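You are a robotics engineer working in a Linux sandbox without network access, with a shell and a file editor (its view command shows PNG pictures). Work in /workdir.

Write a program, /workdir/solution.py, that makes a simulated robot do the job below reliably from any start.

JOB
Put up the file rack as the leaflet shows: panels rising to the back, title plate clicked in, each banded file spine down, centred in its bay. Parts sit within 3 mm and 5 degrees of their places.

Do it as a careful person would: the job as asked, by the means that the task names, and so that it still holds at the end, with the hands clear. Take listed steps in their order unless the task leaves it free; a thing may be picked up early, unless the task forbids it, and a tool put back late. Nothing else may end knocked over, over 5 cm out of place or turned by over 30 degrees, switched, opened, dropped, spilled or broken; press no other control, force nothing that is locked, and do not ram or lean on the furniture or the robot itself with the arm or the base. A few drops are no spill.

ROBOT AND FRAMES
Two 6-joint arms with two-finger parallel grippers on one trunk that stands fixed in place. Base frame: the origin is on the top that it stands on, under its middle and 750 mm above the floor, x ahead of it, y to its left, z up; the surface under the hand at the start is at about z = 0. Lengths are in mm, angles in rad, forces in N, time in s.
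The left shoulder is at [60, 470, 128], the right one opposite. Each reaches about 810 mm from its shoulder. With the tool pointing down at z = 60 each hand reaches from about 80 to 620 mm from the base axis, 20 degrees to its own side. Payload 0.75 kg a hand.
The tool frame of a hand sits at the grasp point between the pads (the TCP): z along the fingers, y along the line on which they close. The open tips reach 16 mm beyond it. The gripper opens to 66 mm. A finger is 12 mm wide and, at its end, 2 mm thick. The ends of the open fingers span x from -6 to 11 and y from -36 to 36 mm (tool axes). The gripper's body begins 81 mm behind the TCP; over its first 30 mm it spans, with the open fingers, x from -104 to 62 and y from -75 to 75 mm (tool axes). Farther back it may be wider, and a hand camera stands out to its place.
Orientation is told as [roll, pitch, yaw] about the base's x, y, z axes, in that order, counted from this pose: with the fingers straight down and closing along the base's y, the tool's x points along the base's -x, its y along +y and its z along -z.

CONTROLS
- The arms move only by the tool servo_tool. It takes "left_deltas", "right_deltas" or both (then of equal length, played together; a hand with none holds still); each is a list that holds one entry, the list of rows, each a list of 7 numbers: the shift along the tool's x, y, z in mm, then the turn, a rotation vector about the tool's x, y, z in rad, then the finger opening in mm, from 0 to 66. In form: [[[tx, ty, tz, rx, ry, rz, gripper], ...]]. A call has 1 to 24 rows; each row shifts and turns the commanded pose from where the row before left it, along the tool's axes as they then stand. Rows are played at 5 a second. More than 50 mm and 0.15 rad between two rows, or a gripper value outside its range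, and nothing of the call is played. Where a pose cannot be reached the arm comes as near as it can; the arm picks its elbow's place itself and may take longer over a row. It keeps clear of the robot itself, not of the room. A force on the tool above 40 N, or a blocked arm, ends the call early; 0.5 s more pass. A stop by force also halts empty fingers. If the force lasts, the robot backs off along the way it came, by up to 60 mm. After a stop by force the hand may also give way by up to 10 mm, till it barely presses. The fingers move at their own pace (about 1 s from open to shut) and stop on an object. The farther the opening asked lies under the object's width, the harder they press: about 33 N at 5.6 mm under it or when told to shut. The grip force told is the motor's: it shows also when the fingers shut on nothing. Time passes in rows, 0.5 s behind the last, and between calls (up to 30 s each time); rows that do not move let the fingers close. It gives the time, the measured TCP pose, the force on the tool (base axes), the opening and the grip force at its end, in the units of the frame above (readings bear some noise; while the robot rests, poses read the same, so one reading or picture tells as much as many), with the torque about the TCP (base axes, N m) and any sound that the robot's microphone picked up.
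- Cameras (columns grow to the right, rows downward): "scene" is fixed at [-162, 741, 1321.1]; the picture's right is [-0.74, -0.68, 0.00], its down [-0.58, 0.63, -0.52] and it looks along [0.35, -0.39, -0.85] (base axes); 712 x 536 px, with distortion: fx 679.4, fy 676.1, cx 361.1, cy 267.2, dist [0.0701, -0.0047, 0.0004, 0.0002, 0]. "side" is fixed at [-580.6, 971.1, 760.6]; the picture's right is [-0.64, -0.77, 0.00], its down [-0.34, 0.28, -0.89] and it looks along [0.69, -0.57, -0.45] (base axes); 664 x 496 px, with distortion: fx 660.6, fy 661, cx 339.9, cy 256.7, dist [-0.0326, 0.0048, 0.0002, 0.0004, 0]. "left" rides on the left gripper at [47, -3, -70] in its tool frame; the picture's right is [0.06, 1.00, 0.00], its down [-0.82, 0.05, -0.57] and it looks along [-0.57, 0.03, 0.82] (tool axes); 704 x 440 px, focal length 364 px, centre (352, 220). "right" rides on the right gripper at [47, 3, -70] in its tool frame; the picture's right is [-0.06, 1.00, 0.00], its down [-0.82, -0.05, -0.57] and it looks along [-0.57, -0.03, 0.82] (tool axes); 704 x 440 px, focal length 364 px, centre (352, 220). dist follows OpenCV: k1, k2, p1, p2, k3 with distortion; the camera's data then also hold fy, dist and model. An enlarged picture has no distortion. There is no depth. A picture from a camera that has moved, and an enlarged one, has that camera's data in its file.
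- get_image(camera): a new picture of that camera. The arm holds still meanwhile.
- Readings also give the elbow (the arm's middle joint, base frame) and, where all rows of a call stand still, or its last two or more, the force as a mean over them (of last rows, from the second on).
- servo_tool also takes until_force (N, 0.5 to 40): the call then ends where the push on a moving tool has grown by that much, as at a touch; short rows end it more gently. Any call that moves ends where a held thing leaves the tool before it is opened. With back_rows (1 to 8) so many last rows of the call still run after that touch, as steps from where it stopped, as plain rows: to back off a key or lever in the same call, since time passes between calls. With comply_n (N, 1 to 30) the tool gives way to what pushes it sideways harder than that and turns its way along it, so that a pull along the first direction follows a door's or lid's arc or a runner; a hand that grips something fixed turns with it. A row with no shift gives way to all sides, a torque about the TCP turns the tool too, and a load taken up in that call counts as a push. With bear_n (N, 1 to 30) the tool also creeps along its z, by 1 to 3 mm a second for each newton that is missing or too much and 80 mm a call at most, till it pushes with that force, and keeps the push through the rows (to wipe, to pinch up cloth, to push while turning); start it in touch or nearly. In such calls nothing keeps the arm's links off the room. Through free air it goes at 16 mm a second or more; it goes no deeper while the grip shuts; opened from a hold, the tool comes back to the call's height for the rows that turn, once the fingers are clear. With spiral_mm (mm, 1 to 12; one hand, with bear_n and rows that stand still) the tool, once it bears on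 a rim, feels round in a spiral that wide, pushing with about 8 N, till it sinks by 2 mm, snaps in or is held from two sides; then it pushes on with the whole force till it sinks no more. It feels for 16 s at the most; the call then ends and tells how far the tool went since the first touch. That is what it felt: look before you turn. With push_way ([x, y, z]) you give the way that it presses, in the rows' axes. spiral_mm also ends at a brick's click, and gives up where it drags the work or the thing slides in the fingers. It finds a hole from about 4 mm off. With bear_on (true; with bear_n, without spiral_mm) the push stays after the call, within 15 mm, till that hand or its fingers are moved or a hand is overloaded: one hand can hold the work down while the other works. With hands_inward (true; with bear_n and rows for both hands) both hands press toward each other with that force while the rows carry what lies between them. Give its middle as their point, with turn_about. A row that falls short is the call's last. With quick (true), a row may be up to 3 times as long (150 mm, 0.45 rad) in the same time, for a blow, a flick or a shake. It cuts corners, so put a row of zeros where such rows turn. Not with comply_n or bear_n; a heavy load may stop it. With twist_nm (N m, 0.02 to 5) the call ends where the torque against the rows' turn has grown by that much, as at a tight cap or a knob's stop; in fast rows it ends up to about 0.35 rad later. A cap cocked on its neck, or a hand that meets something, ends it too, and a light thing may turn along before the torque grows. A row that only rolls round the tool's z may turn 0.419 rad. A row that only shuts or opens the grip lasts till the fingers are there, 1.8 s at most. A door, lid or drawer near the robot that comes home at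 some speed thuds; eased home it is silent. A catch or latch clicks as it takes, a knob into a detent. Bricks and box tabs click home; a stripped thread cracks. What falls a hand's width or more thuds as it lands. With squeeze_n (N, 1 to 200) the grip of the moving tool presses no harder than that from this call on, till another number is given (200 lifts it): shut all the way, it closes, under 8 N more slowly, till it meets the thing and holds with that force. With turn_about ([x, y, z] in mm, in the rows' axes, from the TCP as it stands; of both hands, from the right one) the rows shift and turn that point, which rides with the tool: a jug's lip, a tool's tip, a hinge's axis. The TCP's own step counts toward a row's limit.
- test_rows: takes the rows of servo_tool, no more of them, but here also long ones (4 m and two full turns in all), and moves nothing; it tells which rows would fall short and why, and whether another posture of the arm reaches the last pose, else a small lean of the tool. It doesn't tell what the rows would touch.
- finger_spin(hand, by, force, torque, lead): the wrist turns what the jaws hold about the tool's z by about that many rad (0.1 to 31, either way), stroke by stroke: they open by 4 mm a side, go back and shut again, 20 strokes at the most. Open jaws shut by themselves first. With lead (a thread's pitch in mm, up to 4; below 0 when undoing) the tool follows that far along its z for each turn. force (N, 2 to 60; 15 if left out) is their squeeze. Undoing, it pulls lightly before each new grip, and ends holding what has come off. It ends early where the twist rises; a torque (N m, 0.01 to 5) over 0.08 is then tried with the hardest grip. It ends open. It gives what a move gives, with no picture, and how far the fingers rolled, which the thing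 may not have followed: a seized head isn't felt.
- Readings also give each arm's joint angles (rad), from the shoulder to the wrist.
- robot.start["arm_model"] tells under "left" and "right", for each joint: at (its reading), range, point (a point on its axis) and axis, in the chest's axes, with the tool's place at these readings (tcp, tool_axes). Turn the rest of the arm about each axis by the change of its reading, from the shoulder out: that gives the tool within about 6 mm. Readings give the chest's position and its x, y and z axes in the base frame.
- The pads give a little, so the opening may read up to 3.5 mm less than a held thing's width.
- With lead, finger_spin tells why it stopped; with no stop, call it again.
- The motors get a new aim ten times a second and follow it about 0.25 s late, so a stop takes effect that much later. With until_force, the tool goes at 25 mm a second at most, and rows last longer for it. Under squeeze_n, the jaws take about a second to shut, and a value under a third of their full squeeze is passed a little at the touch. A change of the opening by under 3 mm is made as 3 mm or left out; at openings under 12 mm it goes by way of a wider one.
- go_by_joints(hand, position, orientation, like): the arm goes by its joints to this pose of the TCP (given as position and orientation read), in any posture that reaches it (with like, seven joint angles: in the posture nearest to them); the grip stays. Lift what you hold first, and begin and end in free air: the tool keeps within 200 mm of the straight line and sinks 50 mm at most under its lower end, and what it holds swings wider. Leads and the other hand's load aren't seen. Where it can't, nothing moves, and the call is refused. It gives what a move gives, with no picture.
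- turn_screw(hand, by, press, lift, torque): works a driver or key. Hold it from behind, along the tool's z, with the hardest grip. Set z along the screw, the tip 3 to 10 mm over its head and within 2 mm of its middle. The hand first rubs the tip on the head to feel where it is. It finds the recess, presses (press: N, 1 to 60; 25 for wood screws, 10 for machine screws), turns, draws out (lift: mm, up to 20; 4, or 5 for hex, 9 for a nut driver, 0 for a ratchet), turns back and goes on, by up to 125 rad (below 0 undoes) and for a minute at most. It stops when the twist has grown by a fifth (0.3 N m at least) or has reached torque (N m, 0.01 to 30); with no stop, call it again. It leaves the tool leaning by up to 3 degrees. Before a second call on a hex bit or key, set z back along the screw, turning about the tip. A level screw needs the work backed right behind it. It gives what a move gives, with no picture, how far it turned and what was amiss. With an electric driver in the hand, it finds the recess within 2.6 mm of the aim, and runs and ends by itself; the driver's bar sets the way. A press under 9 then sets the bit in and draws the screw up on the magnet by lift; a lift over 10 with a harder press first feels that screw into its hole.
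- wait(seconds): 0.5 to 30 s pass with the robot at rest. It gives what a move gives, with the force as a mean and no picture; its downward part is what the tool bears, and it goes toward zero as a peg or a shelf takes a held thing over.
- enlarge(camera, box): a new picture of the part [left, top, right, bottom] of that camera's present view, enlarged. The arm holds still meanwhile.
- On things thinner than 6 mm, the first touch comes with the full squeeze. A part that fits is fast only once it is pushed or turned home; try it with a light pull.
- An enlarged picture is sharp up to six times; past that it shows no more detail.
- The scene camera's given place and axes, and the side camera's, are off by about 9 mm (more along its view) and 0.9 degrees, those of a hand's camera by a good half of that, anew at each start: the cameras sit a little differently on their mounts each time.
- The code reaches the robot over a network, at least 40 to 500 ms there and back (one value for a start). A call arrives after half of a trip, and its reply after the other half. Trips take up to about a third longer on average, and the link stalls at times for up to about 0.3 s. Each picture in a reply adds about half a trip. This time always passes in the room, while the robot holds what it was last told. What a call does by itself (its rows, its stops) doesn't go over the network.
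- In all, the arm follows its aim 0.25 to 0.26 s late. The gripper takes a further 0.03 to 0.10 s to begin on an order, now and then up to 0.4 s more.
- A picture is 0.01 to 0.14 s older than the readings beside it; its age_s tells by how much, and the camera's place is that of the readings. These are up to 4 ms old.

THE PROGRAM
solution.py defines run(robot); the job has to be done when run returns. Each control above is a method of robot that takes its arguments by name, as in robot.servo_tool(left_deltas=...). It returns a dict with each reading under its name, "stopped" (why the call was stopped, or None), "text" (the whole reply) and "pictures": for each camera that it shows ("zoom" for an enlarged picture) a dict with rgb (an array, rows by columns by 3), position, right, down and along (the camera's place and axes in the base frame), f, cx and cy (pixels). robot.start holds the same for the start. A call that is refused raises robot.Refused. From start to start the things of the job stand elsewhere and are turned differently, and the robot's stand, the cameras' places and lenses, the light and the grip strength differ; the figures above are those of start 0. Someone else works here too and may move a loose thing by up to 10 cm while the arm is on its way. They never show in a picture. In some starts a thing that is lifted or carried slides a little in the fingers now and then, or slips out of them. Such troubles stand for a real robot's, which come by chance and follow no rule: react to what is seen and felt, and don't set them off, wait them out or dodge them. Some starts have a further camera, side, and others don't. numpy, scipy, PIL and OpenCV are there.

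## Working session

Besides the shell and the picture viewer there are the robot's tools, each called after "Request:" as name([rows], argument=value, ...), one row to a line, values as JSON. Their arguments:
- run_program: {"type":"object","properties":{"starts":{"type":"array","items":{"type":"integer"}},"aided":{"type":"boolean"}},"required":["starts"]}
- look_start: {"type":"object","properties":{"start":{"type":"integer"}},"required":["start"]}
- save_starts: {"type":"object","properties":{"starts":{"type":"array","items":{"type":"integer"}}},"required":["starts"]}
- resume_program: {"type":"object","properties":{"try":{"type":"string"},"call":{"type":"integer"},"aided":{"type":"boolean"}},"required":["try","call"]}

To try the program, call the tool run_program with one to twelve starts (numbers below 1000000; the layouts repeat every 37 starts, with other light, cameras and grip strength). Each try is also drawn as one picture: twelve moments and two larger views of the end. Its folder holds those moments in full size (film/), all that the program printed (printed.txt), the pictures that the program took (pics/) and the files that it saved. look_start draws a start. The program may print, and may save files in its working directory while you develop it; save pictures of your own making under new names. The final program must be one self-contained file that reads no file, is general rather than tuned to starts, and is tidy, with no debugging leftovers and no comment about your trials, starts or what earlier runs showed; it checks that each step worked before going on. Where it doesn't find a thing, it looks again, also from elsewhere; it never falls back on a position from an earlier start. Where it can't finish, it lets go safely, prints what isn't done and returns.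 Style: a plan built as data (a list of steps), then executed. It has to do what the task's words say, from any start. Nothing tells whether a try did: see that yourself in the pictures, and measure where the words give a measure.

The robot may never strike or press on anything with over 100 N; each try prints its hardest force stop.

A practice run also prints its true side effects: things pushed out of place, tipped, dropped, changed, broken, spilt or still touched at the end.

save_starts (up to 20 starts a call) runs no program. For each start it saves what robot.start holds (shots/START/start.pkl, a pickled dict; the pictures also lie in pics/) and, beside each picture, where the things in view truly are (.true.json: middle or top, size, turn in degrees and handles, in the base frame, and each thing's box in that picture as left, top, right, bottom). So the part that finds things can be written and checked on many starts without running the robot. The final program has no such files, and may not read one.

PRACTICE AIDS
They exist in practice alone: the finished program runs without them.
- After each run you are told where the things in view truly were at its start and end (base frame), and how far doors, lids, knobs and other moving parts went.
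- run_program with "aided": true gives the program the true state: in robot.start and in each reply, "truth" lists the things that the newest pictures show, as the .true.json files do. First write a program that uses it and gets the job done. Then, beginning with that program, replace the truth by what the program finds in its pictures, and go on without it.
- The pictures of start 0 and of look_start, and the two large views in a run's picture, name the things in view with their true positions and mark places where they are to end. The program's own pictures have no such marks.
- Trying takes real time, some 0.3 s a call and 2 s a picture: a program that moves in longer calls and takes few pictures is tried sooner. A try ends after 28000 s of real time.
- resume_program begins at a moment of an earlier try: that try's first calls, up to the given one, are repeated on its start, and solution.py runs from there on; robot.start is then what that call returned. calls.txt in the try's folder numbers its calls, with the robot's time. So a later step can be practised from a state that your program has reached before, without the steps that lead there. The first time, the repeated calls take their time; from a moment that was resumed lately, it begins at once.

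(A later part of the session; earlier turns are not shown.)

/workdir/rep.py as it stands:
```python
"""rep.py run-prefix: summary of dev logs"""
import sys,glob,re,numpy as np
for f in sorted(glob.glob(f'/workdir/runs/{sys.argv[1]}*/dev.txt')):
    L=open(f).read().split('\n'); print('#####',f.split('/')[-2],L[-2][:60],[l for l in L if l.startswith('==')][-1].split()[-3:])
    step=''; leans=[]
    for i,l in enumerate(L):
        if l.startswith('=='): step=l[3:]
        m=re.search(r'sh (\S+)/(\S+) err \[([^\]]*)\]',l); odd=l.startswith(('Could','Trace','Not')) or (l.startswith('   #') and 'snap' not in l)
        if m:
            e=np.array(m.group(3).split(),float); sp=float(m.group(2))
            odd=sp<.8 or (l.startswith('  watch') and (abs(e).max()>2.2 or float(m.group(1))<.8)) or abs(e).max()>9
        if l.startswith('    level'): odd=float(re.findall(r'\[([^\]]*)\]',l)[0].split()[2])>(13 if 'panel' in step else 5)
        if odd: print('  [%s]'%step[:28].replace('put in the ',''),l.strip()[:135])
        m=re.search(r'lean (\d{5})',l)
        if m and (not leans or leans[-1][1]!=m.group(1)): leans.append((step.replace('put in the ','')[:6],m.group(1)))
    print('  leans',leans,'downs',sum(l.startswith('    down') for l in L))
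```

Request:
run_program(starts=[222,224,225,226,227,228,229,230], aided=true)

```text
start 222: the program ran to its end; ended at 1339 s after 629 calls; force stops 0; side effects: none; picture: runs/030_start222/film.png
truly, at the start (base frame, mm): slotted rack base middle [317.0, 178.0, 14.0], turned -89.0 degrees; lowest rack panel middle [345.0, 486.0, 50.0], turned -90.0 degrees; low rack panel middle [345.0, 618.0, 60.0], turned -90.0 degrees; medium rack panel middle [345.0, 442.0, 70.0], turned -90.0 degrees; tall rack panel middle [345.0, 574.0, 80.0], turned -90.0 degrees; tallest rack panel middle [345.0, 536.0, 90.0], turned -90.0 degrees; blue banded file middle [373.0, -121.0, 126.0], turned -80.0 degrees; orange banded file middle [354.0, -15.0, 126.0], turned -80.0 degrees; purple banded file middle [383.0, -174.0, 126.0], turned -80.0 degrees; yellow banded file middle [363.0, -68.0, 126.0], turned -80.0 degrees; title plate middle [220.0, 530.0, 25.0], turned -90.0 degrees; dusting cloth middle [333.0, -418.0, 83.0], its own corners [[461.0, -401.0, 75.0], [450.0, -387.0, 80.0], [452.0, -384.0, 86.0], [452.0, -410.0, 91.0]], 27% lying open; black-spined folder cover middle [411.0, -442.0, 63.0], turned to -0.0 degrees (shut 0.0, open 182.0); sky-blue folder cover middle [433.0, -441.0, 71.0], turned to -0.0 degrees (shut 0.0, open 182.0); file rack leaflet middle [554.0, 480.0, 133.0], turned -90.0 degrees; video adapter box flap middle [319.0, -672.0, 118.0], turned to 0.0 degrees (shut 0.0, open 165.0)
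truly, at the end (base frame, mm): slotted rack base middle [315.0, 218.0, 14.0], turned -90.0 degrees; lowest rack panel middle [255.0, 218.0, 53.0], turned 180.0 degrees; low rack panel middle [295.0, 218.0, 63.0], turned 180.0 degrees; medium rack panel middle [335.0, 218.0, 73.0], turned 180.0 degrees; tall rack panel middle [375.0, 218.0, 83.0], turned 180.0 degrees; tallest rack panel middle [415.0, 218.0, 93.0], turned 180.0 degrees; blue banded file middle [275.0, 218.0, 146.0], turned 0.0 degrees; orange banded file middle [316.0, 218.0, 146.0], turned 0.0 degrees; purple banded file middle [356.0, 217.0, 146.0], turned 0.0 degrees; yellow banded file middle [396.0, 218.0, 146.0], turned 0.0 degrees; title plate middle [211.0, 218.0, 33.0], turned -90.0 degrees; dusting cloth middle [333.0, -418.0, 83.0], its own corners [[461.0, -401.0, 75.0], [450.0, -387.0, 80.0], [452.0, -384.0, 86.0], [452.0, -410.0, 91.0]], 27% lying open; black-spined folder cover middle [411.0, -442.0, 63.0], turned to -0.0 degrees (shut 0.0, open 182.0); sky-blue folder cover middle [433.0, -441.0, 71.0], turned to -0.0 degrees (shut 0.0, open 182.0); sky-blue folder middle [439.0, -428.0, 68.0], turned -98.0 degrees; black-spined folder middle [416.0, -429.0, 54.0], turned -98.0 degrees
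truly, parts that move: black-spined folder cover turns from 0 (shut) to 182 (open) degrees: -0 at the start, -0 to -0 on the way, -0 at the end; sky-blue folder cover turns from 0 (shut) to 182 (open) degrees: -0 at the start, -0 to -0 on the way, -0 at the end; video adapter box flap turns from 0 (shut) to 165 (open) degrees: 0 at the start, 0 to 0 on the way, 0 at the end; stationery drawer slides from 0 (shut) to 270 (open) mm: 0 at the start, 0 to 0 on the way, 0 at the end
Could not find the base: the left camera does not make out the base.
The rack is put up.

start 224: the program ran to its end; ended at 1344 s after 576 calls; force stops 0; side effects: none; picture: runs/030_start224/film.png
truly, at the start (base frame, mm): slotted rack base middle [320.0, 210.0, 14.0], turned -90.0 degrees; lowest rack panel middle [345.0, 486.0, 50.0], turned -90.0 degrees; low rack panel middle [345.0, 618.0, 60.0], turned -90.0 degrees; medium rack panel middle [345.0, 442.0, 70.0], turned -90.0 degrees; tall rack panel middle [345.0, 574.0, 80.0], turned -90.0 degrees; tallest rack panel middle [345.0, 536.0, 90.0], turned -90.0 degrees; blue banded file middle [381.0, -107.0, 126.0], turned -86.0 degrees; orange banded file middle [374.0, 1.0, 126.0], turned -86.0 degrees; purple banded file middle [385.0, -161.0, 126.0], turned -86.0 degrees; yellow banded file middle [378.0, -53.0, 126.0], turned -86.0 degrees; title plate middle [220.0, 530.0, 25.0], turned -90.0 degrees; dusting cloth middle [333.0, -418.0, 83.0], its own corners [[461.0, -401.0, 75.0], [450.0, -387.0, 80.0], [452.0, -384.0, 86.0], [452.0, -410.0, 91.0]], 27% lying open; black-spined folder cover middle [411.0, -442.0, 63.0], turned to -0.0 degrees (shut 0.0, open 182.0); sky-blue folder cover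 middle [433.0, -441.0, 71.0], turned to -0.0 degrees (shut 0.0, open 182.0); video adapter box flap middle [319.0, -672.0, 118.0], turned to 0.0 degrees (shut 0.0, open 165.0); sky-blue folder middle [439.0, -428.0, 68.0], turned -98.0 degrees
truly, at the end (base frame, mm): slotted rack base middle [319.0, 233.0, 14.0], turned -90.0 degrees; lowest rack panel middle [259.0, 233.0, 53.0], turned 180.0 degrees; low rack panel middle [299.0, 233.0, 63.0], turned 180.0 degrees; medium rack panel middle [339.0, 233.0, 73.0], turned 180.0 degrees; tall rack panel middle [379.0, 233.0, 83.0], turned 180.0 degrees; tallest rack panel middle [419.0, 232.0, 93.0], turned 180.0 degrees; blue banded file middle [279.0, 233.0, 146.0], turned 0.0 degrees; orange banded file middle [318.0, 233.0, 146.0], turned 0.0 degrees; purple banded file middle [360.0, 232.0, 146.0], turned -1.0 degrees; yellow banded file middle [398.0, 233.0, 146.0], turned 0.0 degrees; title plate middle [215.0, 233.0, 33.0], turned -90.0 degrees; dusting cloth middle [333.0, -418.0, 83.0], its own corners [[461.0, -401.0, 75.0], [450.0, -387.0, 80.0], [452.0, -384.0, 86.0], [452.0, -410.0, 91.0]], 27% lying open; black-spined folder cover middle [411.0, -442.0, 63.0], turned to -0.0 degrees (shut 0.0, open 182.0); sky-blue folder cover middle [433.0, -441.0, 71.0], turned to -0.0 degrees (shut 0.0, open 182.0); black-spined folder middle [416.0, -429.0, 54.0], turned -98.0 degrees; sky-blue folder middle [439.0, -428.0, 68.0], turned -98.0 degrees
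truly, parts that move: black-spined folder cover turns from 0 (shut) to 182 (open) degrees: -0 at the start, -0 to -0 on the way, -0 at the end; sky-blue folder cover turns from 0 (shut) to 182 (open) degrees: -0 at the start, -0 to -0 on the way, -0 at the end; video adapter box flap turns from 0 (shut) to 165 (open) degrees: 0 at the start, 0 to 0 on the way, 0 at the end; stationery drawer slides from 0 (shut) to 270 (open) mm: 0 at the start, 0 to 0 on the way, 0 at the end
The rack is put up.

start 225: the program ran to its end; ended at 1302 s after 641 calls; force stops 0; side effects: none; picture: runs/030_start225/film.png
truly, at the start (base frame, mm): slotted rack base middle [317.0, 197.0, 14.0], turned -91.0 degrees; lowest rack panel middle [345.0, 486.0, 50.0], turned -90.0 degrees; low rack panel middle [345.0, 618.0, 60.0], turned -90.0 degrees; medium rack panel middle [345.0, 442.0, 70.0], turned -90.0 degrees; tall rack panel middle [345.0, 574.0, 80.0], turned -90.0 degrees; tallest rack panel middle [345.0, 536.0, 90.0], turned -90.0 degrees; blue banded file middle [362.0, -175.0, 126.0], turned -91.0 degrees; orange banded file middle [363.0, -67.0, 126.0], turned -91.0 degrees; purple banded file middle [361.0, -229.0, 126.0], turned -91.0 degrees; yellow banded file middle [362.0, -121.0, 126.0], turned -91.0 degrees; title plate middle [220.0, 530.0, 25.0], turned -90.0 degrees; dusting cloth middle [333.0, -418.0, 83.0], its own corners [[461.0, -401.0, 75.0], [450.0, -387.0, 80.0], [452.0, -384.0, 86.0], [452.0, -410.0, 91.0]], 27% lying open; black-spined folder cover middle [411.0, -442.0, 63.0], turned to -0.0 degrees (shut 0.0, open 182.0); sky-blue folder cover middle [433.0, -441.0, 71.0], turned to -0.0 degrees (shut 0.0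, open 182.0); video adapter box flap middle [319.0, -672.0, 118.0], turned to 0.0 degrees (shut 0.0, open 165.0); sky-blue folder middle [439.0, -428.0, 68.0], turned -98.0 degrees
truly, at the end (base frame, mm): slotted rack base middle [317.0, 196.0, 14.0], turned -91.0 degrees; lowest rack panel middle [257.0, 197.0, 53.0], turned 179.0 degrees; low rack panel middle [297.0, 196.0, 63.0], turned 179.0 degrees; medium rack panel middle [337.0, 196.0, 73.0], turned 179.0 degrees; tall rack panel middle [377.0, 195.0, 83.0], turned 179.0 degrees; tallest rack panel middle [417.0, 194.0, 93.0], turned 179.0 degrees; blue banded file middle [278.0, 196.0, 146.0], turned -1.0 degrees; orange banded file middle [318.0, 196.0, 146.0], turned -1.0 degrees; purple banded file middle [357.0, 195.0, 146.0], turned -1.0 degrees; yellow banded file middle [397.0, 194.0, 146.0], turned -1.0 degrees; title plate middle [213.0, 198.0, 33.0], turned -91.0 degrees; dusting cloth middle [333.0, -418.0, 83.0], its own corners [[461.0, -401.0, 75.0], [450.0, -387.0, 80.0], [452.0, -384.0, 86.0], [452.0, -410.0, 91.0]], 27% lying open; black-spined folder cover middle [411.0, -442.0, 63.0], turned to -0.0 degrees (shut 0.0, open 182.0); sky-blue folder cover middle [433.0, -441.0, 71.0], turned to -0.0 degrees (shut 0.0, open 182.0); black-spined folder middle [416.0, -429.0, 54.0], turned -98.0 degrees; sky-blue folder middle [439.0, -428.0, 68.0], turned -98.0 degrees
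truly, parts that move: black-spined folder cover turns from 0 (shut) to 182 (open) degrees: -0 at the start, -0 to -0 on the way, -0 at the end; sky-blue folder cover turns from 0 (shut) to 182 (open) degrees: -0 at the start, -0 to -0 on the way, -0 at the end; video adapter box flap turns from 0 (shut) to 165 (open) degrees: 0 at the start, 0 to 0 on the way, 0 at the end; stationery drawer slides from 0 (shut) to 270 (open) mm: 0 at the start, 0 to 0 on the way, 0 at the end
The rack is put up.

start 226: the program ran to its end; ended at 1294 s after 630 calls; force stops 3, the hardest at 41 N; side effects: none; picture: runs/030_start226/film.png
truly, at the start (base frame, mm): slotted rack base middle [320.0, 181.0, 14.0], turned -89.0 degrees; lowest rack panel middle [345.0, 486.0, 50.0], turned -90.0 degrees; low rack panel middle [345.0, 618.0, 60.0], turned -90.0 degrees; medium rack panel middle [345.0, 442.0, 70.0], turned -90.0 degrees; tall rack panel middle [345.0, 574.0, 80.0], turned -90.0 degrees; tallest rack panel middle [345.0, 536.0, 90.0], turned -90.0 degrees; blue banded file middle [380.0, -131.0, 126.0], turned -91.0 degrees; orange banded file middle [382.0, -23.0, 126.0], turned -91.0 degrees; purple banded file middle [378.0, -184.0, 126.0], turned -91.0 degrees; yellow banded file middle [381.0, -77.0, 126.0], turned -91.0 degrees; title plate middle [220.0, 530.0, 25.0], turned -90.0 degrees; dusting cloth middle [333.0, -418.0, 83.0], its own corners [[461.0, -401.0, 75.0], [450.0, -387.0, 80.0], [452.0, -384.0, 86.0], [452.0, -410.0, 91.0]], 27% lying open; panel holder middle [315.0, 530.0, 10.0], turned -90.0 degrees; black-spined folder cover middle [411.0, -442.0, 63.0], turned to -0.0 degrees (shut 0.0, open 182.0);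 sky-blue folder cover middle [433.0, -441.0, 71.0], turned to -0.0 degrees (shut 0.0, open 182.0); video adapter box flap middle [319.0, -672.0, 118.0], turned to 0.0 degrees (shut 0.0, open 165.0)
truly, at the end (base frame, mm): slotted rack base middle [319.0, 210.0, 14.0], turned -89.0 degrees; lowest rack panel middle [259.0, 208.0, 53.0], turned -179.0 degrees; low rack panel middle [299.0, 209.0, 63.0], turned -179.0 degrees; medium rack panel middle [339.0, 210.0, 73.0], turned -179.0 degrees; tall rack panel middle [379.0, 210.0, 83.0], turned -179.0 degrees; tallest rack panel middle [419.0, 212.0, 93.0], turned -179.0 degrees; blue banded file middle [379.0, -131.0, 126.0], turned -91.0 degrees; orange banded file middle [320.0, 208.0, 146.0], turned 1.0 degrees; purple banded file middle [359.0, 209.0, 146.0], turned 1.0 degrees; yellow banded file middle [399.0, 211.0, 146.0], turned 1.0 degrees; title plate middle [215.0, 208.0, 33.0], turned -89.0 degrees; dusting cloth middle [333.0, -418.0, 83.0], its own corners [[461.0, -401.0, 75.0], [450.0, -387.0, 80.0], [452.0, -384.0, 86.0], [452.0, -410.0, 91.0]], 27% lying open; black-spined folder cover middle [411.0, -442.0, 63.0], turned to -0.0 degrees (shut 0.0, open 182.0); sky-blue folder cover middle [433.0, -441.0, 71.0], turned to -0.0 degrees (shut 0.0, open 182.0); black-spined folder middle [416.0, -429.0, 54.0], turned -98.0 degrees; sky-blue folder middle [439.0, -428.0, 68.0], turned -98.0 degrees
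truly, parts that move: black-spined folder cover turns from 0 (shut) to 182 (open) degrees: -0 at the start, -0 to -0 on the way, -0 at the end; sky-blue folder cover turns from 0 (shut) to 182 (open) degrees: -0 at the start, -0 to -0 on the way, -0 at the end; video adapter box flap turns from 0 (shut) to 165 (open) degrees: 0 at the start, 0 to 0 on the way, 0 at the end; stationery drawer slides from 0 (shut) to 270 (open) mm: 0 at the start, 0 to 0 on the way, 0 at the end
Could not put in the orange file: the orange file does not stand in the middle of its bay.
Could not put in the orange file: the left arm was stopped: stopped in row 7 (left hand): the force on the tool passed its limit a
Could not put in the orange file: the left arm was stopped: stopped in row 7 (left hand): the force on the tool passed its limit a
Could not put in the orange file: the left arm was stopped: stopped in row 7 (left hand): the force on the tool passed its limit a

start 227: the program ran to its end; ended at 1310 s after 634 calls; force stops 0; side effects: none; picture: runs/030_start227/film.png
truly, at the start (base frame, mm): slotted rack base middle [320.0, 210.0, 14.0], turned -91.0 degrees; lowest rack panel middle [345.0, 486.0, 50.0], turned -90.0 degrees; low rack panel middle [345.0, 618.0, 60.0], turned -90.0 degrees; medium rack panel middle [345.0, 442.0, 70.0], turned -90.0 degrees; tall rack panel middle [345.0, 574.0, 80.0], turned -90.0 degrees; tallest rack panel middle [345.0, 536.0, 90.0], turned -90.0 degrees; blue banded file middle [336.0, -176.0, 126.0], turned -95.0 degrees; orange banded file middle [346.0, -68.0, 126.0], turned -95.0 degrees; purple banded file middle [332.0, -230.0, 126.0], turned -95.0 degrees; yellow banded file middle [341.0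, -122.0, 126.0], turned -95.0 degrees; title plate middle [220.0, 530.0, 25.0], turned -90.0 degrees; dusting cloth middle [333.0, -418.0, 83.0], its own corners [[461.0, -401.0, 75.0], [450.0, -387.0, 80.0], [452.0, -384.0, 86.0], [452.0, -410.0, 91.0]], 27% lying open; black-spined folder cover middle [411.0, -442.0, 63.0], turned to -0.0 degrees (shut 0.0, open 182.0); sky-blue folder cover middle [433.0, -441.0, 71.0], turned to -0.0 degrees (shut 0.0, open 182.0); video adapter box flap middle [319.0, -672.0, 118.0], turned to 0.0 degrees (shut 0.0, open 165.0); sky-blue folder middle [439.0, -428.0, 68.0], turned -98.0 degrees
truly, at the end (base frame, mm): slotted rack base middle [320.0, 209.0, 14.0], turned -91.0 degrees; lowest rack panel middle [260.0, 210.0, 53.0], turned 179.0 degrees; low rack panel middle [300.0, 209.0, 63.0], turned 179.0 degrees; medium rack panel middle [340.0, 209.0, 73.0], turned 179.0 degrees; tall rack panel middle [380.0, 208.0, 83.0], turned 179.0 degrees; tallest rack panel middle [420.0, 208.0, 93.0], turned 179.0 degrees; blue banded file middle [279.0, 208.0, 146.0], turned -1.0 degrees; orange banded file middle [319.0, 208.0, 146.0], turned -1.0 degrees; purple banded file middle [360.0, 209.0, 146.0], turned -1.0 degrees; yellow banded file middle [400.0, 207.0, 146.0], turned -1.0 degrees; title plate middle [216.0, 211.0, 33.0], turned -92.0 degrees; dusting cloth middle [333.0, -418.0, 83.0], its own corners [[461.0, -401.0, 75.0], [450.0, -387.0, 80.0], [452.0, -384.0, 86.0], [452.0, -410.0, 91.0]], 27% lying open; black-spined folder cover middle [411.0, -442.0, 63.0], turned to -0.0 degrees (shut 0.0, open 182.0); sky-blue folder cover middle [433.0, -441.0, 71.0], turned to -0.0 degrees (shut 0.0, open 182.0);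 sky-blue folder middle [439.0, -428.0, 68.0], turned -98.0 degrees; black-spined folder middle [416.0, -429.0, 54.0], turned -98.0 degrees
truly, parts that move: black-spined folder cover turns from 0 (shut) to 182 (open) degrees: -0 at the start, -0 to -0 on the way, -0 at the end; sky-blue folder cover turns from 0 (shut) to 182 (open) degrees: -0 at the start, -0 to -0 on the way, -0 at the end; video adapter box flap turns from 0 (shut) to 165 (open) degrees: 0 at the start, 0 to 0 on the way, 0 at the end; stationery drawer slides from 0 (shut) to 270 (open) mm: 0 at the start, 0 to 0 on the way, 0 at the end
Could not fetch the orange file: the orange file is not where it was.
The rack is put up.

start 228: the program ran to its end; ended at 1562 s after 657 calls; force stops 0; side effects: none; picture: runs/030_start228/film.png
truly, at the start (base frame, mm): slotted rack base middle [320.0, 10.0, 14.0], turned -90.0 degrees; lowest rack panel middle [345.0, 286.0, 50.0], turned -90.0 degrees; low rack panel middle [345.0, 418.0, 60.0], turned -90.0 degrees; medium rack panel middle [345.0, 242.0, 70.0], turned -90.0 degrees; tall rack panel middle [345.0, 374.0, 80.0], turned -90.0 degrees; tallest rack panel middle [345.0, 336.0, 90.0], turned -90.0 degrees; blue banded file middle [397.0, -303.0, 126.0], turned -101.0 degrees; orange banded file middle [417.0, -197.0, 126.0], turned -101.0 degrees; purple banded file middle [387.0, -356.0, 126.0], turned -101.0 degrees; yellow banded file middle [407.0, -250.0, 126.0], turned -101.0 degrees; title plate middle [220.0, 330.0, 25.0], turned -90.0 degrees; panel holder middle [315.0, 330.0, 10.0], turned -90.0 degrees; file rack leaflet middle [554.0, 280.0, 133.0], turned -90.0 degrees; folder stand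 middle [402.0, -276.0, 25.0], turned -101.0 degrees; document envelope middle [694.0, -34.0, 186.0], turned -88.0 degrees; document envelope middle [718.0, -33.0, 181.0], turned -88.0 degrees
truly, at the end (base frame, mm): slotted rack base middle [317.0, 48.0, 14.0], turned -91.0 degrees; lowest rack panel middle [257.0, 49.0, 53.0], turned 179.0 degrees; low rack panel middle [297.0, 48.0, 63.0], turned 179.0 degrees; medium rack panel middle [338.0, 47.0, 73.0], turned 179.0 degrees; tall rack panel middle [377.0, 47.0, 83.0], turned 179.0 degrees; tallest rack panel middle [417.0, 46.0, 93.0], turned 179.0 degrees; blue banded file middle [277.0, 48.0, 146.0], turned -1.0 degrees; orange banded file middle [318.0, 48.0, 146.0], turned -1.0 degrees; purple banded file middle [357.0, 47.0, 146.0], turned -1.0 degrees; yellow banded file middle [397.0, 47.0, 146.0], turned -1.0 degrees; title plate middle [213.0, 50.0, 33.0], turned -91.0 degrees; dusting cloth middle [333.0, -618.0, 83.0], its own corners [[461.0, -602.0, 75.0], [450.0, -587.0, 80.0], [452.0, -584.0, 86.0], [451.0, -610.0, 91.0]], 27% lying open; panel holder middle [315.0, 330.0, 10.0], turned -90.0 degrees; folder stand middle [402.0, -276.0, 25.0], turned -101.0 degrees; index card middle [360.0, 570.0, 1.0], turned -87.0 degrees; black-spined folder middle [416.0, -629.0, 54.0], turned -98.0 degrees
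truly, parts that move: black-spined folder cover turns from 0 (shut) to 182 (open) degrees: -0 at the start, -0 to -0 on the way, -0 at the end
Could not put in the 170 mm panel: the left arm was stopped: stopped in row 6 (left hand): the held thing left the tool; the comma
Could not put in the purple file: the left arm was stopped: stopped in row 6 (left hand): the held thing left the tool; the comman
The rack is put up.

start 229: the program ran to its end; ended at 1441 s after 701 calls; force stops 0; side effects: none; picture: runs/030_start229/film.png
truly, at the start (base frame, mm): slotted rack base middle [320.0, 10.0, 14.0], turned -90.0 degrees; lowest rack panel middle [345.0, 286.0, 50.0], turned -90.0 degrees; low rack panel middle [345.0, 418.0, 60.0], turned -90.0 degrees; medium rack panel middle [345.0, 242.0, 70.0], turned -90.0 degrees; tall rack panel middle [345.0, 374.0, 80.0], turned -90.0 degrees; tallest rack panel middle [345.0, 336.0, 90.0], turned -90.0 degrees; blue banded file middle [346.0, -300.0, 126.0], turned -106.0 degrees; orange banded file middle [376.0, -196.0, 126.0], turned -106.0 degrees; purple banded file middle [331.0, -352.0, 126.0], turned -106.0 degrees; yellow banded file middle [361.0, -248.0, 126.0], turned -106.0 degrees; title plate middle [220.0, 330.0, 25.0], turned -90.0 degrees; panel holder middle [315.0, 330.0, 10.0], turned -90.0 degrees; folder stand middle [354.0, -274.0, 25.0], turned -106.0 degrees; file rack leaflet middle [556.0, 288.0, 133.0], turned -90.0 degrees; document envelope middle [694.0, -34.0, 186.0], turned -88.0 degrees; document envelope middle [718.0, -33.0, 181.0], turned -88.0 degrees
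truly, at the end (base frame, mm): slotted rack base middle [318.0, 48.0, 14.0], turned -91.0 degrees; lowest rack panel middle [258.0, 49.0, 53.0], turned 179.0 degrees; low rack panel middle [298.0, 48.0, 63.0], turned 179.0 degrees; medium rack panel middle [338.0, 47.0, 73.0], turned 179.0 degrees; tall rack panel middle [378.0, 46.0, 83.0], turned 179.0 degrees; tallest rack panel middle [418.0, 46.0, 93.0], turned 179.0 degrees; blue banded file middle [278.0, 48.0, 146.0], turned -1.0 degrees; orange banded file middle [317.0, 48.0, 146.0], turned -1.0 degrees; purple banded file middle [357.0, 47.0, 146.0], turned -1.0 degrees; yellow banded file middle [397.0, 47.0, 146.0], turned -1.0 degrees; title plate middle [214.0, 50.0, 33.0], turned -92.0 degrees; dusting cloth middle [333.0, -618.0, 83.0], its own corners [[461.0, -602.0, 75.0], [450.0, -587.0, 80.0], [452.0, -584.0, 86.0], [451.0, -610.0, 91.0]], 27% lying open; panel holder middle [317.0, 330.0, 10.0], turned -90.0 degrees; folder stand middle [353.0, -274.0, 25.0], turned -106.0 degrees; black-spined folder middle [416.0, -629.0, 54.0], turned -98.0 degrees; sky-blue folder middle [439.0, -629.0, 68.0], turned -98.0 degrees
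truly, parts that move: black-spined folder cover turns from 0 (shut) to 182 (open) degrees: -0 at the start, -0 to -0 on the way, -0 at the end
Could not make room for the files: the base has not come along.
Could not put in the blue file: the blue file does not stand in the middle of its bay.
The rack is put up.

start 230: the program ran to its end; ended at 1524 s after 657 calls; force stops 0; side effects: none; picture: runs/030_start230/film.png
truly, at the start (base frame, mm): slotted rack base middle [314.0, 201.0, 14.0], turned -89.0 degrees; lowest rack panel middle [345.0, 486.0, 50.0], turned -90.0 degrees; low rack panel middle [345.0, 618.0, 60.0], turned -90.0 degrees; medium rack panel middle [345.0, 442.0, 70.0], turned -90.0 degrees; tall rack panel middle [345.0, 574.0, 80.0], turned -90.0 degrees; tallest rack panel middle [345.0, 536.0, 90.0], turned -90.0 degrees; blue banded file middle [357.0, -171.0, 126.0], turned -82.0 degrees; orange banded file middle [342.0, -64.0, 126.0], turned -82.0 degrees; purple banded file middle [365.0, -225.0, 126.0], turned -82.0 degrees; yellow banded file middle [350.0, -118.0, 126.0], turned -82.0 degrees; title plate middle [220.0, 530.0, 25.0], turned -90.0 degrees; dusting cloth middle [333.0, -418.0, 83.0], its own corners [[461.0, -401.0, 75.0], [450.0, -387.0, 80.0], [452.0, -384.0, 86.0], [452.0, -410.0, 91.0]], 27% lying open; file rack leaflet middle [554.0, 480.0, 133.0], turned -90.0 degrees; video adapter box flap middle [319.0, -672.0, 118.0], turned to 0.0 degrees (shut 0.0, open 165.0); black-spined folder cover middle [411.0, -442.0, 63.0], turned to -0.0 degrees (shut 0.0, open 182.0); sky-blue folder cover middle [433.0, -441.0, 71.0], turned to -0.0 degrees (shut 0.0, open 182.0)
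truly, at the end (base frame, mm): slotted rack base middle [314.0, 200.0, 14.0], turned -89.0 degrees; lowest rack panel middle [254.0, 199.0, 53.0], turned -179.0 degrees; low rack panel middle [294.0, 199.0, 63.0], turned -179.0 degrees; medium rack panel middle [334.0, 200.0, 73.0], turned -179.0 degrees; tall rack panel middle [374.0, 201.0, 83.0], turned -179.0 degrees; tallest rack panel middle [414.0, 201.0, 93.0], turned -179.0 degrees; blue banded file middle [355.0, 200.0, 146.0], turned 1.0 degrees; orange banded file middle [316.0, 200.0, 146.0], turned 1.0 degrees; purple banded file middle [275.0, 198.0, 146.0], turned 1.0 degrees; yellow banded file middle [393.0, 200.0, 146.0], turned 1.0 degrees; title plate middle [210.0, 199.0, 33.0], turned -89.0 degrees; dusting cloth middle [333.0, -418.0, 83.0], its own corners [[461.0, -401.0, 75.0], [450.0, -387.0, 80.0], [452.0, -384.0, 86.0], [452.0, -410.0, 91.0]], 27% lying open; black-spined folder cover middle [411.0, -442.0, 63.0], turned to -0.0 degrees (shut 0.0, open 182.0); sky-blue folder cover middle [433.0, -441.0, 71.0], turned to -0.0 degrees (shut 0.0, open 182.0); black-spined folder middle [416.0, -429.0, 54.0], turned -98.0 degrees; sky-blue folder middle [439.0, -428.0, 68.0], turned -98.0 degrees
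truly, parts that move: video adapter box flap turns from 0 (shut) to 165 (open) degrees: 0 at the start, 0 to 0 on the way, 0 at the end; black-spined folder cover turns from 0 (shut) to 182 (open) degrees: -0 at the start, -0 to -0 on the way, -0 at the end; sky-blue folder cover turns from 0 (shut) to 182 (open) degrees: -0 at the start, -0 to -0 on the way, -0 at the end
Could not put in the purple file: the purple file is not where it was.
The rack is put up.
```

```bash
cd /workdir; python rep.py 030; grep -h "  files" runs/0{26,27,28,29,30}*/dev.txt; sed -n '/== put in the orange file 0/,$p' runs/030_start226/dev.txt | cut -c1-200
```

```text
##### 030_start222 The rack is put up. ['625', '1319.7', '207']
  [find the base 0 0 0.0 0] Could not find the base: the left camera does not make out the base.
  [title plate 0 266] hover [0.78] title  sh 0.00/0.78 err [ 1.9 -0.3 -0.4] t0
  leans [('90 mm ', '10000'), ('title ', '00000')] downs 9
##### 030_start224 The rack is put up. ['572', '1323.5', '173']
  [fetch the blue file 0 485 11] hover [0.79] blue f sh 0.00/0.79 err [ 5.6 -3.2  1.1] t0
  [blue file 0 509 1] post base sh 0.78/0.78 err [-3.1  0.1]
  leans [('90 mm ', '00000')] downs 7
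##### 030_start225 The rack is put up. ['638', '1285.6', '177']
  [orange file 0 482] post base sh 0.75/0.75 err [1.8 1.9]
  [orange file 0 482] POST base sh 0.76/0.76 err [1.7 1.7]
  [fetch the blue file 0 554 11] hover [0.72] blue f sh 0.00/0.72 err [-3.1 -2.  -1. ] t0
  [blue file 0 575 1] post base sh 0.77/0.77 err [1.4 1.7]
  leans [('90 mm ', '30000'), ('straig', '00000')] downs 12
##### 030_start226 Not done: put in the orange file; fetch the blue file; put i ['609', '1245.0', '204']
  [find the title plate 0 56 10] found title  sh 0.00/0.78 err [3.7 6.5 0. ] t0
  [title plate 0 248] watch title  sh 0.96/1.00 err [ 1.4  2.6 -1.4] t4 fault [ 4.15 -0.33 38.61] [ 1.1  -3.51  0.6 ]
  [title plate 0 248] watch title  sh 0.90/1.00 err [-0.1  2.6 -1.1] t0 lean 10000 fault [-2.09  0.26 -1.09] [-0.67  0.26 -0.04]
  [straighten the panels 0 272 ] watch 170 mm sh 0.96/0.92 err [ 1.1  2.5 -0.1] t2 lean 20000 fault [-2.51 -1.79 -0.13] [1.73 0.   0.11]
  [orange file 0 488] post base sh 0.61/0.61 err [-5.3  1.1]
  [orange file 0 488] Could not put in the orange file: the orange file does not stand in the middle of its bay.
  [orange file 1 572] post base sh 0.53/0.53 err [-6.3  1.6]
  [orange file 1 572] POST base sh 0.78/0.78 err [-2.3  1.1]
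  [orange file 1 572] #587 ['stopped in row 7 (left hand): the force on the tool passed its limit at 40 N (the readings are from after the stop); the command
  [orange file 1 572] Could not put in the orange file: the left arm was stopped: stopped in row 7 (left hand): the force on the tool passed its limit at 40 
  [orange file 2 590] post base sh 0.79/0.79 err [-2.1  1.2]
  [orange file 2 590] #606 ['stopped in row 7 (left hand): the force on the tool passed its limit at 41 N (the readings are from after the stop); the command
  [orange file 2 590] Could not put in the orange file: the left arm was stopped: stopped in row 7 (left hand): the force on the tool passed its limit at 41 
  [orange file 3 609] post base sh 0.75/0.75 err [-2.   1.1]
  [orange file 3 609] POST base sh 0.76/0.76 err [-2.8  1. ]
  [orange file 3 609] #624 ['stopped in row 7 (left hand): the force on the tool passed its limit at 41 N (the readings are from after the stop); the command
  [orange file 3 609] Could not put in the orange file: the left arm was stopped: stopped in row 7 (left hand): the force on the tool passed its limit at 41 
  [orange file 3 609] Not done: put in the orange file; fetch the blue file; put in the blue file; clear the hands
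  leans [('90 mm ', '10000'), ('straig', '20000'), ('purple', '00000')] downs 8
##### 030_start227 The rack is put up. ['630', '1291.6', '194']
  [find the title plate 0 46 91] found title  sh 0.00/0.76 err [ 5.7  2.3 -1.9] t0
  [fetch the orange file 0 443 ] Could not fetch the orange file: the orange file is not where it was.
  leans [('90 mm ', '30200'), ('title ', '30000'), ('straig', '00000')] downs 10
##### 030_start228 The rack is put up. ['654', '1544.9', '178']
  [170 mm panel 0 73] #82 ['stopped in row 6 (left hand): the held thing left the tool; the commanded pose is now the measured one']
  [170 mm panel 0 73] Could not put in the 170 mm panel: the left arm was stopped: stopped in row 6 (left hand): the held thing left the tool; the commanded 
  [fetch the purple file 0 404 ] hover [0.78 0.9 ] purple sh 0.00/0.78 err [-0.8 -3.  -1.4] t0
  [purple file 0 424] #433 ['stopped in row 6 (left hand): the held thing left the tool; the commanded pose is now the measured one']
  [purple file 0 424] Could not put in the purple file: the left arm was stopped: stopped in row 6 (left hand): the held thing left the tool; the commanded p
  [fetch the blue file 0 582 13] hover [0.82] blue f sh 0.00/0.82 err [-10.9   1.4  -0.9] t0
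  leans [('90 mm ', '02000'), ('straig', '00000')] downs 10
##### 030_start229 The rack is put up. ['698', '1426.2', '206']
  [make room for the files 0 53] Could not make room for the files: the base has not come along.
  [title plate 0 259] hover [0.72] title  sh 0.00/0.72 err [-2.4 -3.3 -0.8] t0
  [title plate 0 259] watch title  sh 0.94/0.99 err [ 0.2  2.4 -0.7] t0 lean 00000 fault [-0.89  0.42 -0.73] [-0.93  0.48  0.01]
  [fetch the purple file 0 361 ] hover [0.78 0.89] purple sh 0.00/0.78 err [-2.1 -0.4 -0.8] t0
  [orange file 0 444] post base sh 0.49/0.49 err [-0.3  1.9]
  [fetch the blue file 0 527 10] hover [0.73] blue f sh 0.00/0.73 err [-1.1 -2.5 -0.5] t0
  [blue file 0 546 1] post base sh 0.78/0.78 err [3.8 3.3]
  [blue file 0 546 1] Could not put in the blue file: the blue file does not stand in the middle of its bay.
  [blue file 1 622 1] post base sh 0.53/0.53 err [-0.3  6.1]
  leans [('90 mm ', '00000')] downs 14
##### 030_start230 The rack is put up. ['654', '1506.4', '195']
  [fetch the purple file 0 359 ] hover [0.96 0.93 0.92] purple sh 0.00/0.96 err [-10.3  49.8  -1. ] t0
  [purple file 0 381] hover [0.68 0.82] purple sh 0.00/0.68 err [-258.5  350.5  -10. ] t0
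  [purple file 0 381] Could not put in the purple file: the purple file is not where it was.
  [purple file 1 386] desk purple sh 0.00/0.86 err [-260.2  349.3   -8.5] t0
  [purple file 1 386] hover [0.93] purple sh 0.00/0.93 err [-261.3  349.5   -9. ] t0
  [purple file 1 386] watch purple sh 0.99/1.00 err [-10.1 447.3  59.3] t0 fault [21.47 -1.28 39.82] [-0.44  0.42 -0.1 ]
  [purple file 1 386] watch purple sh 0.93/1.00 err [-10.3 423.9  19.7] t0 lean 00200 fault [-1.95 -0.71  0.18] [ 0.06  0.01 -0.05]
  [purple file 1 386] watch purple sh 0.99/0.99 err [-10.7 425.4  19.6] t0 lean 00200 fault [-0.59 -0.28  0.05] [-0.65  0.02  0.13]
  [purple file 1 386] watch purple sh 0.96/0.99 err [ -9.7 424.9  19.6] t0 lean 00200 fault [-1.2  -1.26  0.15] [0.21 0.01 0.07]
  [purple file 1 386] watch purple sh 0.94/0.98 err [-10.2 425.4  19.7] t0 lean 00200 fault [-0.92 -0.77  0.2 ] [-0.21  0.01 -0.04]
  [purple file 1 386] watch purple sh 0.93/0.99 err [-10.2 425.   19.7] t0 lean 00200 fault [-1.07 -0.83  0.19] [-0.08 -0.01 -0.04]
  [fetch the blue file 0 560 12] hover [0.82] blue f sh 0.00/0.82 err [   9.8 -430.6  -20.8] t0
  [blue file 0 585 1] hover [0.84] blue f sh 0.00/0.84 err [-248.   -75.2  -29.6] t0
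  [blue file 0 585 1] watch blue f sh 0.94/0.88 err [-84.9  17.8  40.6] t0 fault [18.46  3.58 41.15] [1.09 0.42 0.12]
  [blue file 0 585 1] watch blue f sh 0.90/0.88 err [-79.6  -2.9  -0.3] t0 lean 00000 fault [-2.05 -1.39  0.19] [-0.14 -0.01  0.1 ]
  [blue file 0 585 1] watch blue f sh 0.89/0.86 err [-80.3  -2.4  -0.3] t0 lean 00000 fault [-1.37 -0.66  0.18] [-0.36 -0.02  0.12]
  [blue file 0 585 1] watch blue f sh 0.90/0.88 err [-78.6  -2.1  -0.3] t0 lean 00000 fault [-1.   -2.35  0.17] [-0.57 -0.02  0.03]
  [blue file 0 585 1] watch blue f sh 0.90/0.87 err [-80.5  -2.1  -0.3] t0 lean 00000 fault [-1.03 -0.43  0.16] [-0.05 -0.02  0.06]
  [blue file 0 585 1] watch blue f sh 0.90/0.88 err [-79.3  -2.   -0.4] t0 lean 00000 fault [-1.02 -1.65  0.08] [ 0.53 -0.01  0.03]
  leans [('90 mm ', '02200'), ('title ', '00200'), ('blue f', '00000')] downs 15
  files [0.01 0.08 0.02 0.06] [0.   0.88 0.88 0.92 0.9 ]
  files [0.03 0.12 0.01 0.06] [0.   0.82 0.75 0.82 0.78]
  files [0.04 0.1  0.01 0.09] [0.   0.84 0.88 0.89 0.85]
  files [0.02 0.15 0.02 0.06] [0.   0.85 0.85 0.86 0.88]
  files [0.01 0.06 0.02 0.04] [0.   0.88 0.89 0.92 0.87]
  files [0.03 0.13 0.02 0.05] [0.   0.76 0.82 0.72 0.8 ]
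  files [0.05 0.09 0.01 0.07] [0.   0.8  0.77 0.8  0.77]
  files [0.12 0.1  0.01 0.04] [0.   0.83 0.83 0.82 0.9 ]
  files [0.04 0.06 0.   0.06] [0.   0.84 0.87 0.86 0.9 ]
  files [0.06 0.03 0.01 0.15] [0.   0.81 0.78 0.82 0.89]
  files [0.06 0.11 0.01 0.12] [0.   0.86 0.78 0.88 0.89]
  files [0.03 0.12 0.01 0.06] [0.   0.84 0.79 0.82 0.75]
  files [0.01 0.14 0.02 0.06] [0.   0.86 0.88 0.85 0.87]
  files [0.02 0.07 0.01 0.04] [0.   0.9  0.88 0.92 0.86]
  files [0.04 0.11 0.01 0.08] [0.   0.78 0.75 0.79 0.72]
  files [0.11 0.13 0.01 0.05] [0.   0.79 0.83 0.77 0.81]
  files [0.05 0.08 0.02 0.16] [0.   0.76 0.81 0.69 0.79]
  files [0.05 0.13 0.01 0.14] [0.   0.83 0.84 0.89 0.85]
  files [0.13 0.08 0.04 0.16] [0.   0.84 0.8  0.79 0.8 ]
  files [0.01 0.16 0.01 0.08] [0.   0.83 0.82 0.76 0.85]
  files [0.06 0.13 0.01 0.09] [0.   0.86 0.82 0.78 0.88]
  files [0.11 0.08 0.02 0.04] [0.   0.81 0.81 0.75 0.84]
  files [0.03 0.16 0.01 0.12] [0.   0.74 0.76 0.7  0.7 ]
  files [0.01 0.11 0.03 0.06] [0.   0.82 0.74 0.85 0.81]
  files [0.03 0.17 0.01 0.1 ] [0.   0.84 0.78 0.8  0.83]
  files [0.02 0.1  0.02 0.08] [0.   0.76 0.68 0.72 0.72]
  files [0.02 0.12 0.02 0.04] [0.   0.83 0.75 0.83 0.83]
  files [0.12 0.19 0.02 0.17] [0.   0.77 0.76 0.78 0.87]
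== put in the orange file 0 488 1011.3 154
  hover [0.89 0.68] orange sh 0.00/0.89 err [6.6 2.6 0.8] t0
  post base sh 0.61/0.61 err [-5.3  1.1]
  POST base sh 0.89/0.89 err [-2.9  1.1]
  watch orange sh 0.91/0.89 err [ 0.2 -0.5  1.2] t0 fault [15.59  3.6  41.68] [ 0.38  0.15 -0.22]
  watch orange sh 0.94/0.82 err [-0.8  0.3  1.2] t0 fault [ 0.31  1.76 19.66] [-0.02 -0.08 -0.17]
    down [-0.78 -0.21 -1.36] [-0.16  0.19 -0.32]
  watch orange sh 0.94/0.87 err [ 0.2  0.1 -0.1] t0 lean 00000 fault [ 0.1  -1.22  0.4 ] [-0.48 -0.02  0.06]
    down [-1.78 -1.86  0.53] [-0.4   0.59 -0.09]
  watch orange sh 0.93/0.86 err [ 0.   0.5 -0.1] t0 lean 00000 fault [-0.57 -2.02  0.36] [-0.2  -0.01 -0.11]
    down [-2.95  0.16  0.45] [-0.08  0.7  -0.16]
  watch orange sh 0.93/0.87 err [-0.4  0.1 -0.1] t0 lean 00000 fault [-1.89  0.46  0.41] [-0.21 -0.01 -0.12]
    down [-2.13 -1.36  0.46] [-0.2   0.43  0.26]
  watch orange sh 0.92/0.84 err [ 0.2  0.4 -0.1] t0 lean 00000 fault [-1.61 -1.17  0.38] [-0.26 -0.01  0.13]
  watch orange sh 0.93/0.86 err [-0.5  0.5 -0.1] t0 lean 00000 fault [-1.53 -1.43  0.42] [-0.12 -0.01  0.13]
Could not put in the orange file: the orange file does not stand in the middle of its bay.
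== put in the orange file 1 572 1168.6 191
  post base sh 0.53/0.53 err [-6.3  1.6]
  POST base sh 0.78/0.78 err [-2.3  1.1]
  watch orange sh 0.93/0.85 err [-1.1  0.1  0.4] t0 fault [-1.91 -0.92  0.87] [-0.34 -0.14  0.19]
   #587 ['stopped in row 7 (left hand): the force on the tool passed its limit at 40 N (the readings are from after the stop); the commanded pose is now the measured one']
Could not put in the orange file: the left arm was stopped: stopped in row 7 (left hand): the force on the tool passed its limit at 40 N (the readings are from after the stop); the commanded pose is n
== put in the orange file 2 590 1206.5 198
  post base sh 0.79/0.79 err [-2.1  1.2]
  watch orange sh 0.99/0.88 err [-1.3 -0.   0.4] t0 fault [-2.05 -0.67  0.93] [-0.49 -0.13  0.21]
   #606 ['stopped in row 7 (left hand): the force on the tool passed its limit at 41 N (the readings are from after the stop); the commanded pose is now the measured one']
Could not put in the orange file: the left arm was stopped: stopped in row 7 (left hand): the force on the tool passed its limit at 41 N (the readings are from after the stop); the commanded pose is n
== put in the orange file 3 609 1245.0 204
  post base sh 0.75/0.75 err [-2.   1.1]
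  POST base sh 0.76/0.76 err [-2.8  1. ]
  watch orange sh 0.98/0.88 err [-1.3 -0.1  0.5] t0 fault [-2.13 -0.66  0.99] [-0.42 -0.06  0.18]
   #624 ['stopped in row 7 (left hand): the force on the tool passed its limit at 41 N (the readings are from after the stop); the commanded pose is now the measured one']
Could not put in the orange file: the left arm was stopped: stopped in row 7 (left hand): the force on the tool passed its limit at 41 N (the readings are from after the stop); the commanded pose is n
Not done: put in the orange file; fetch the blue file; put in the blue file; clear the handsgrep: runs/027*/dev.txt: No such file or directory
```

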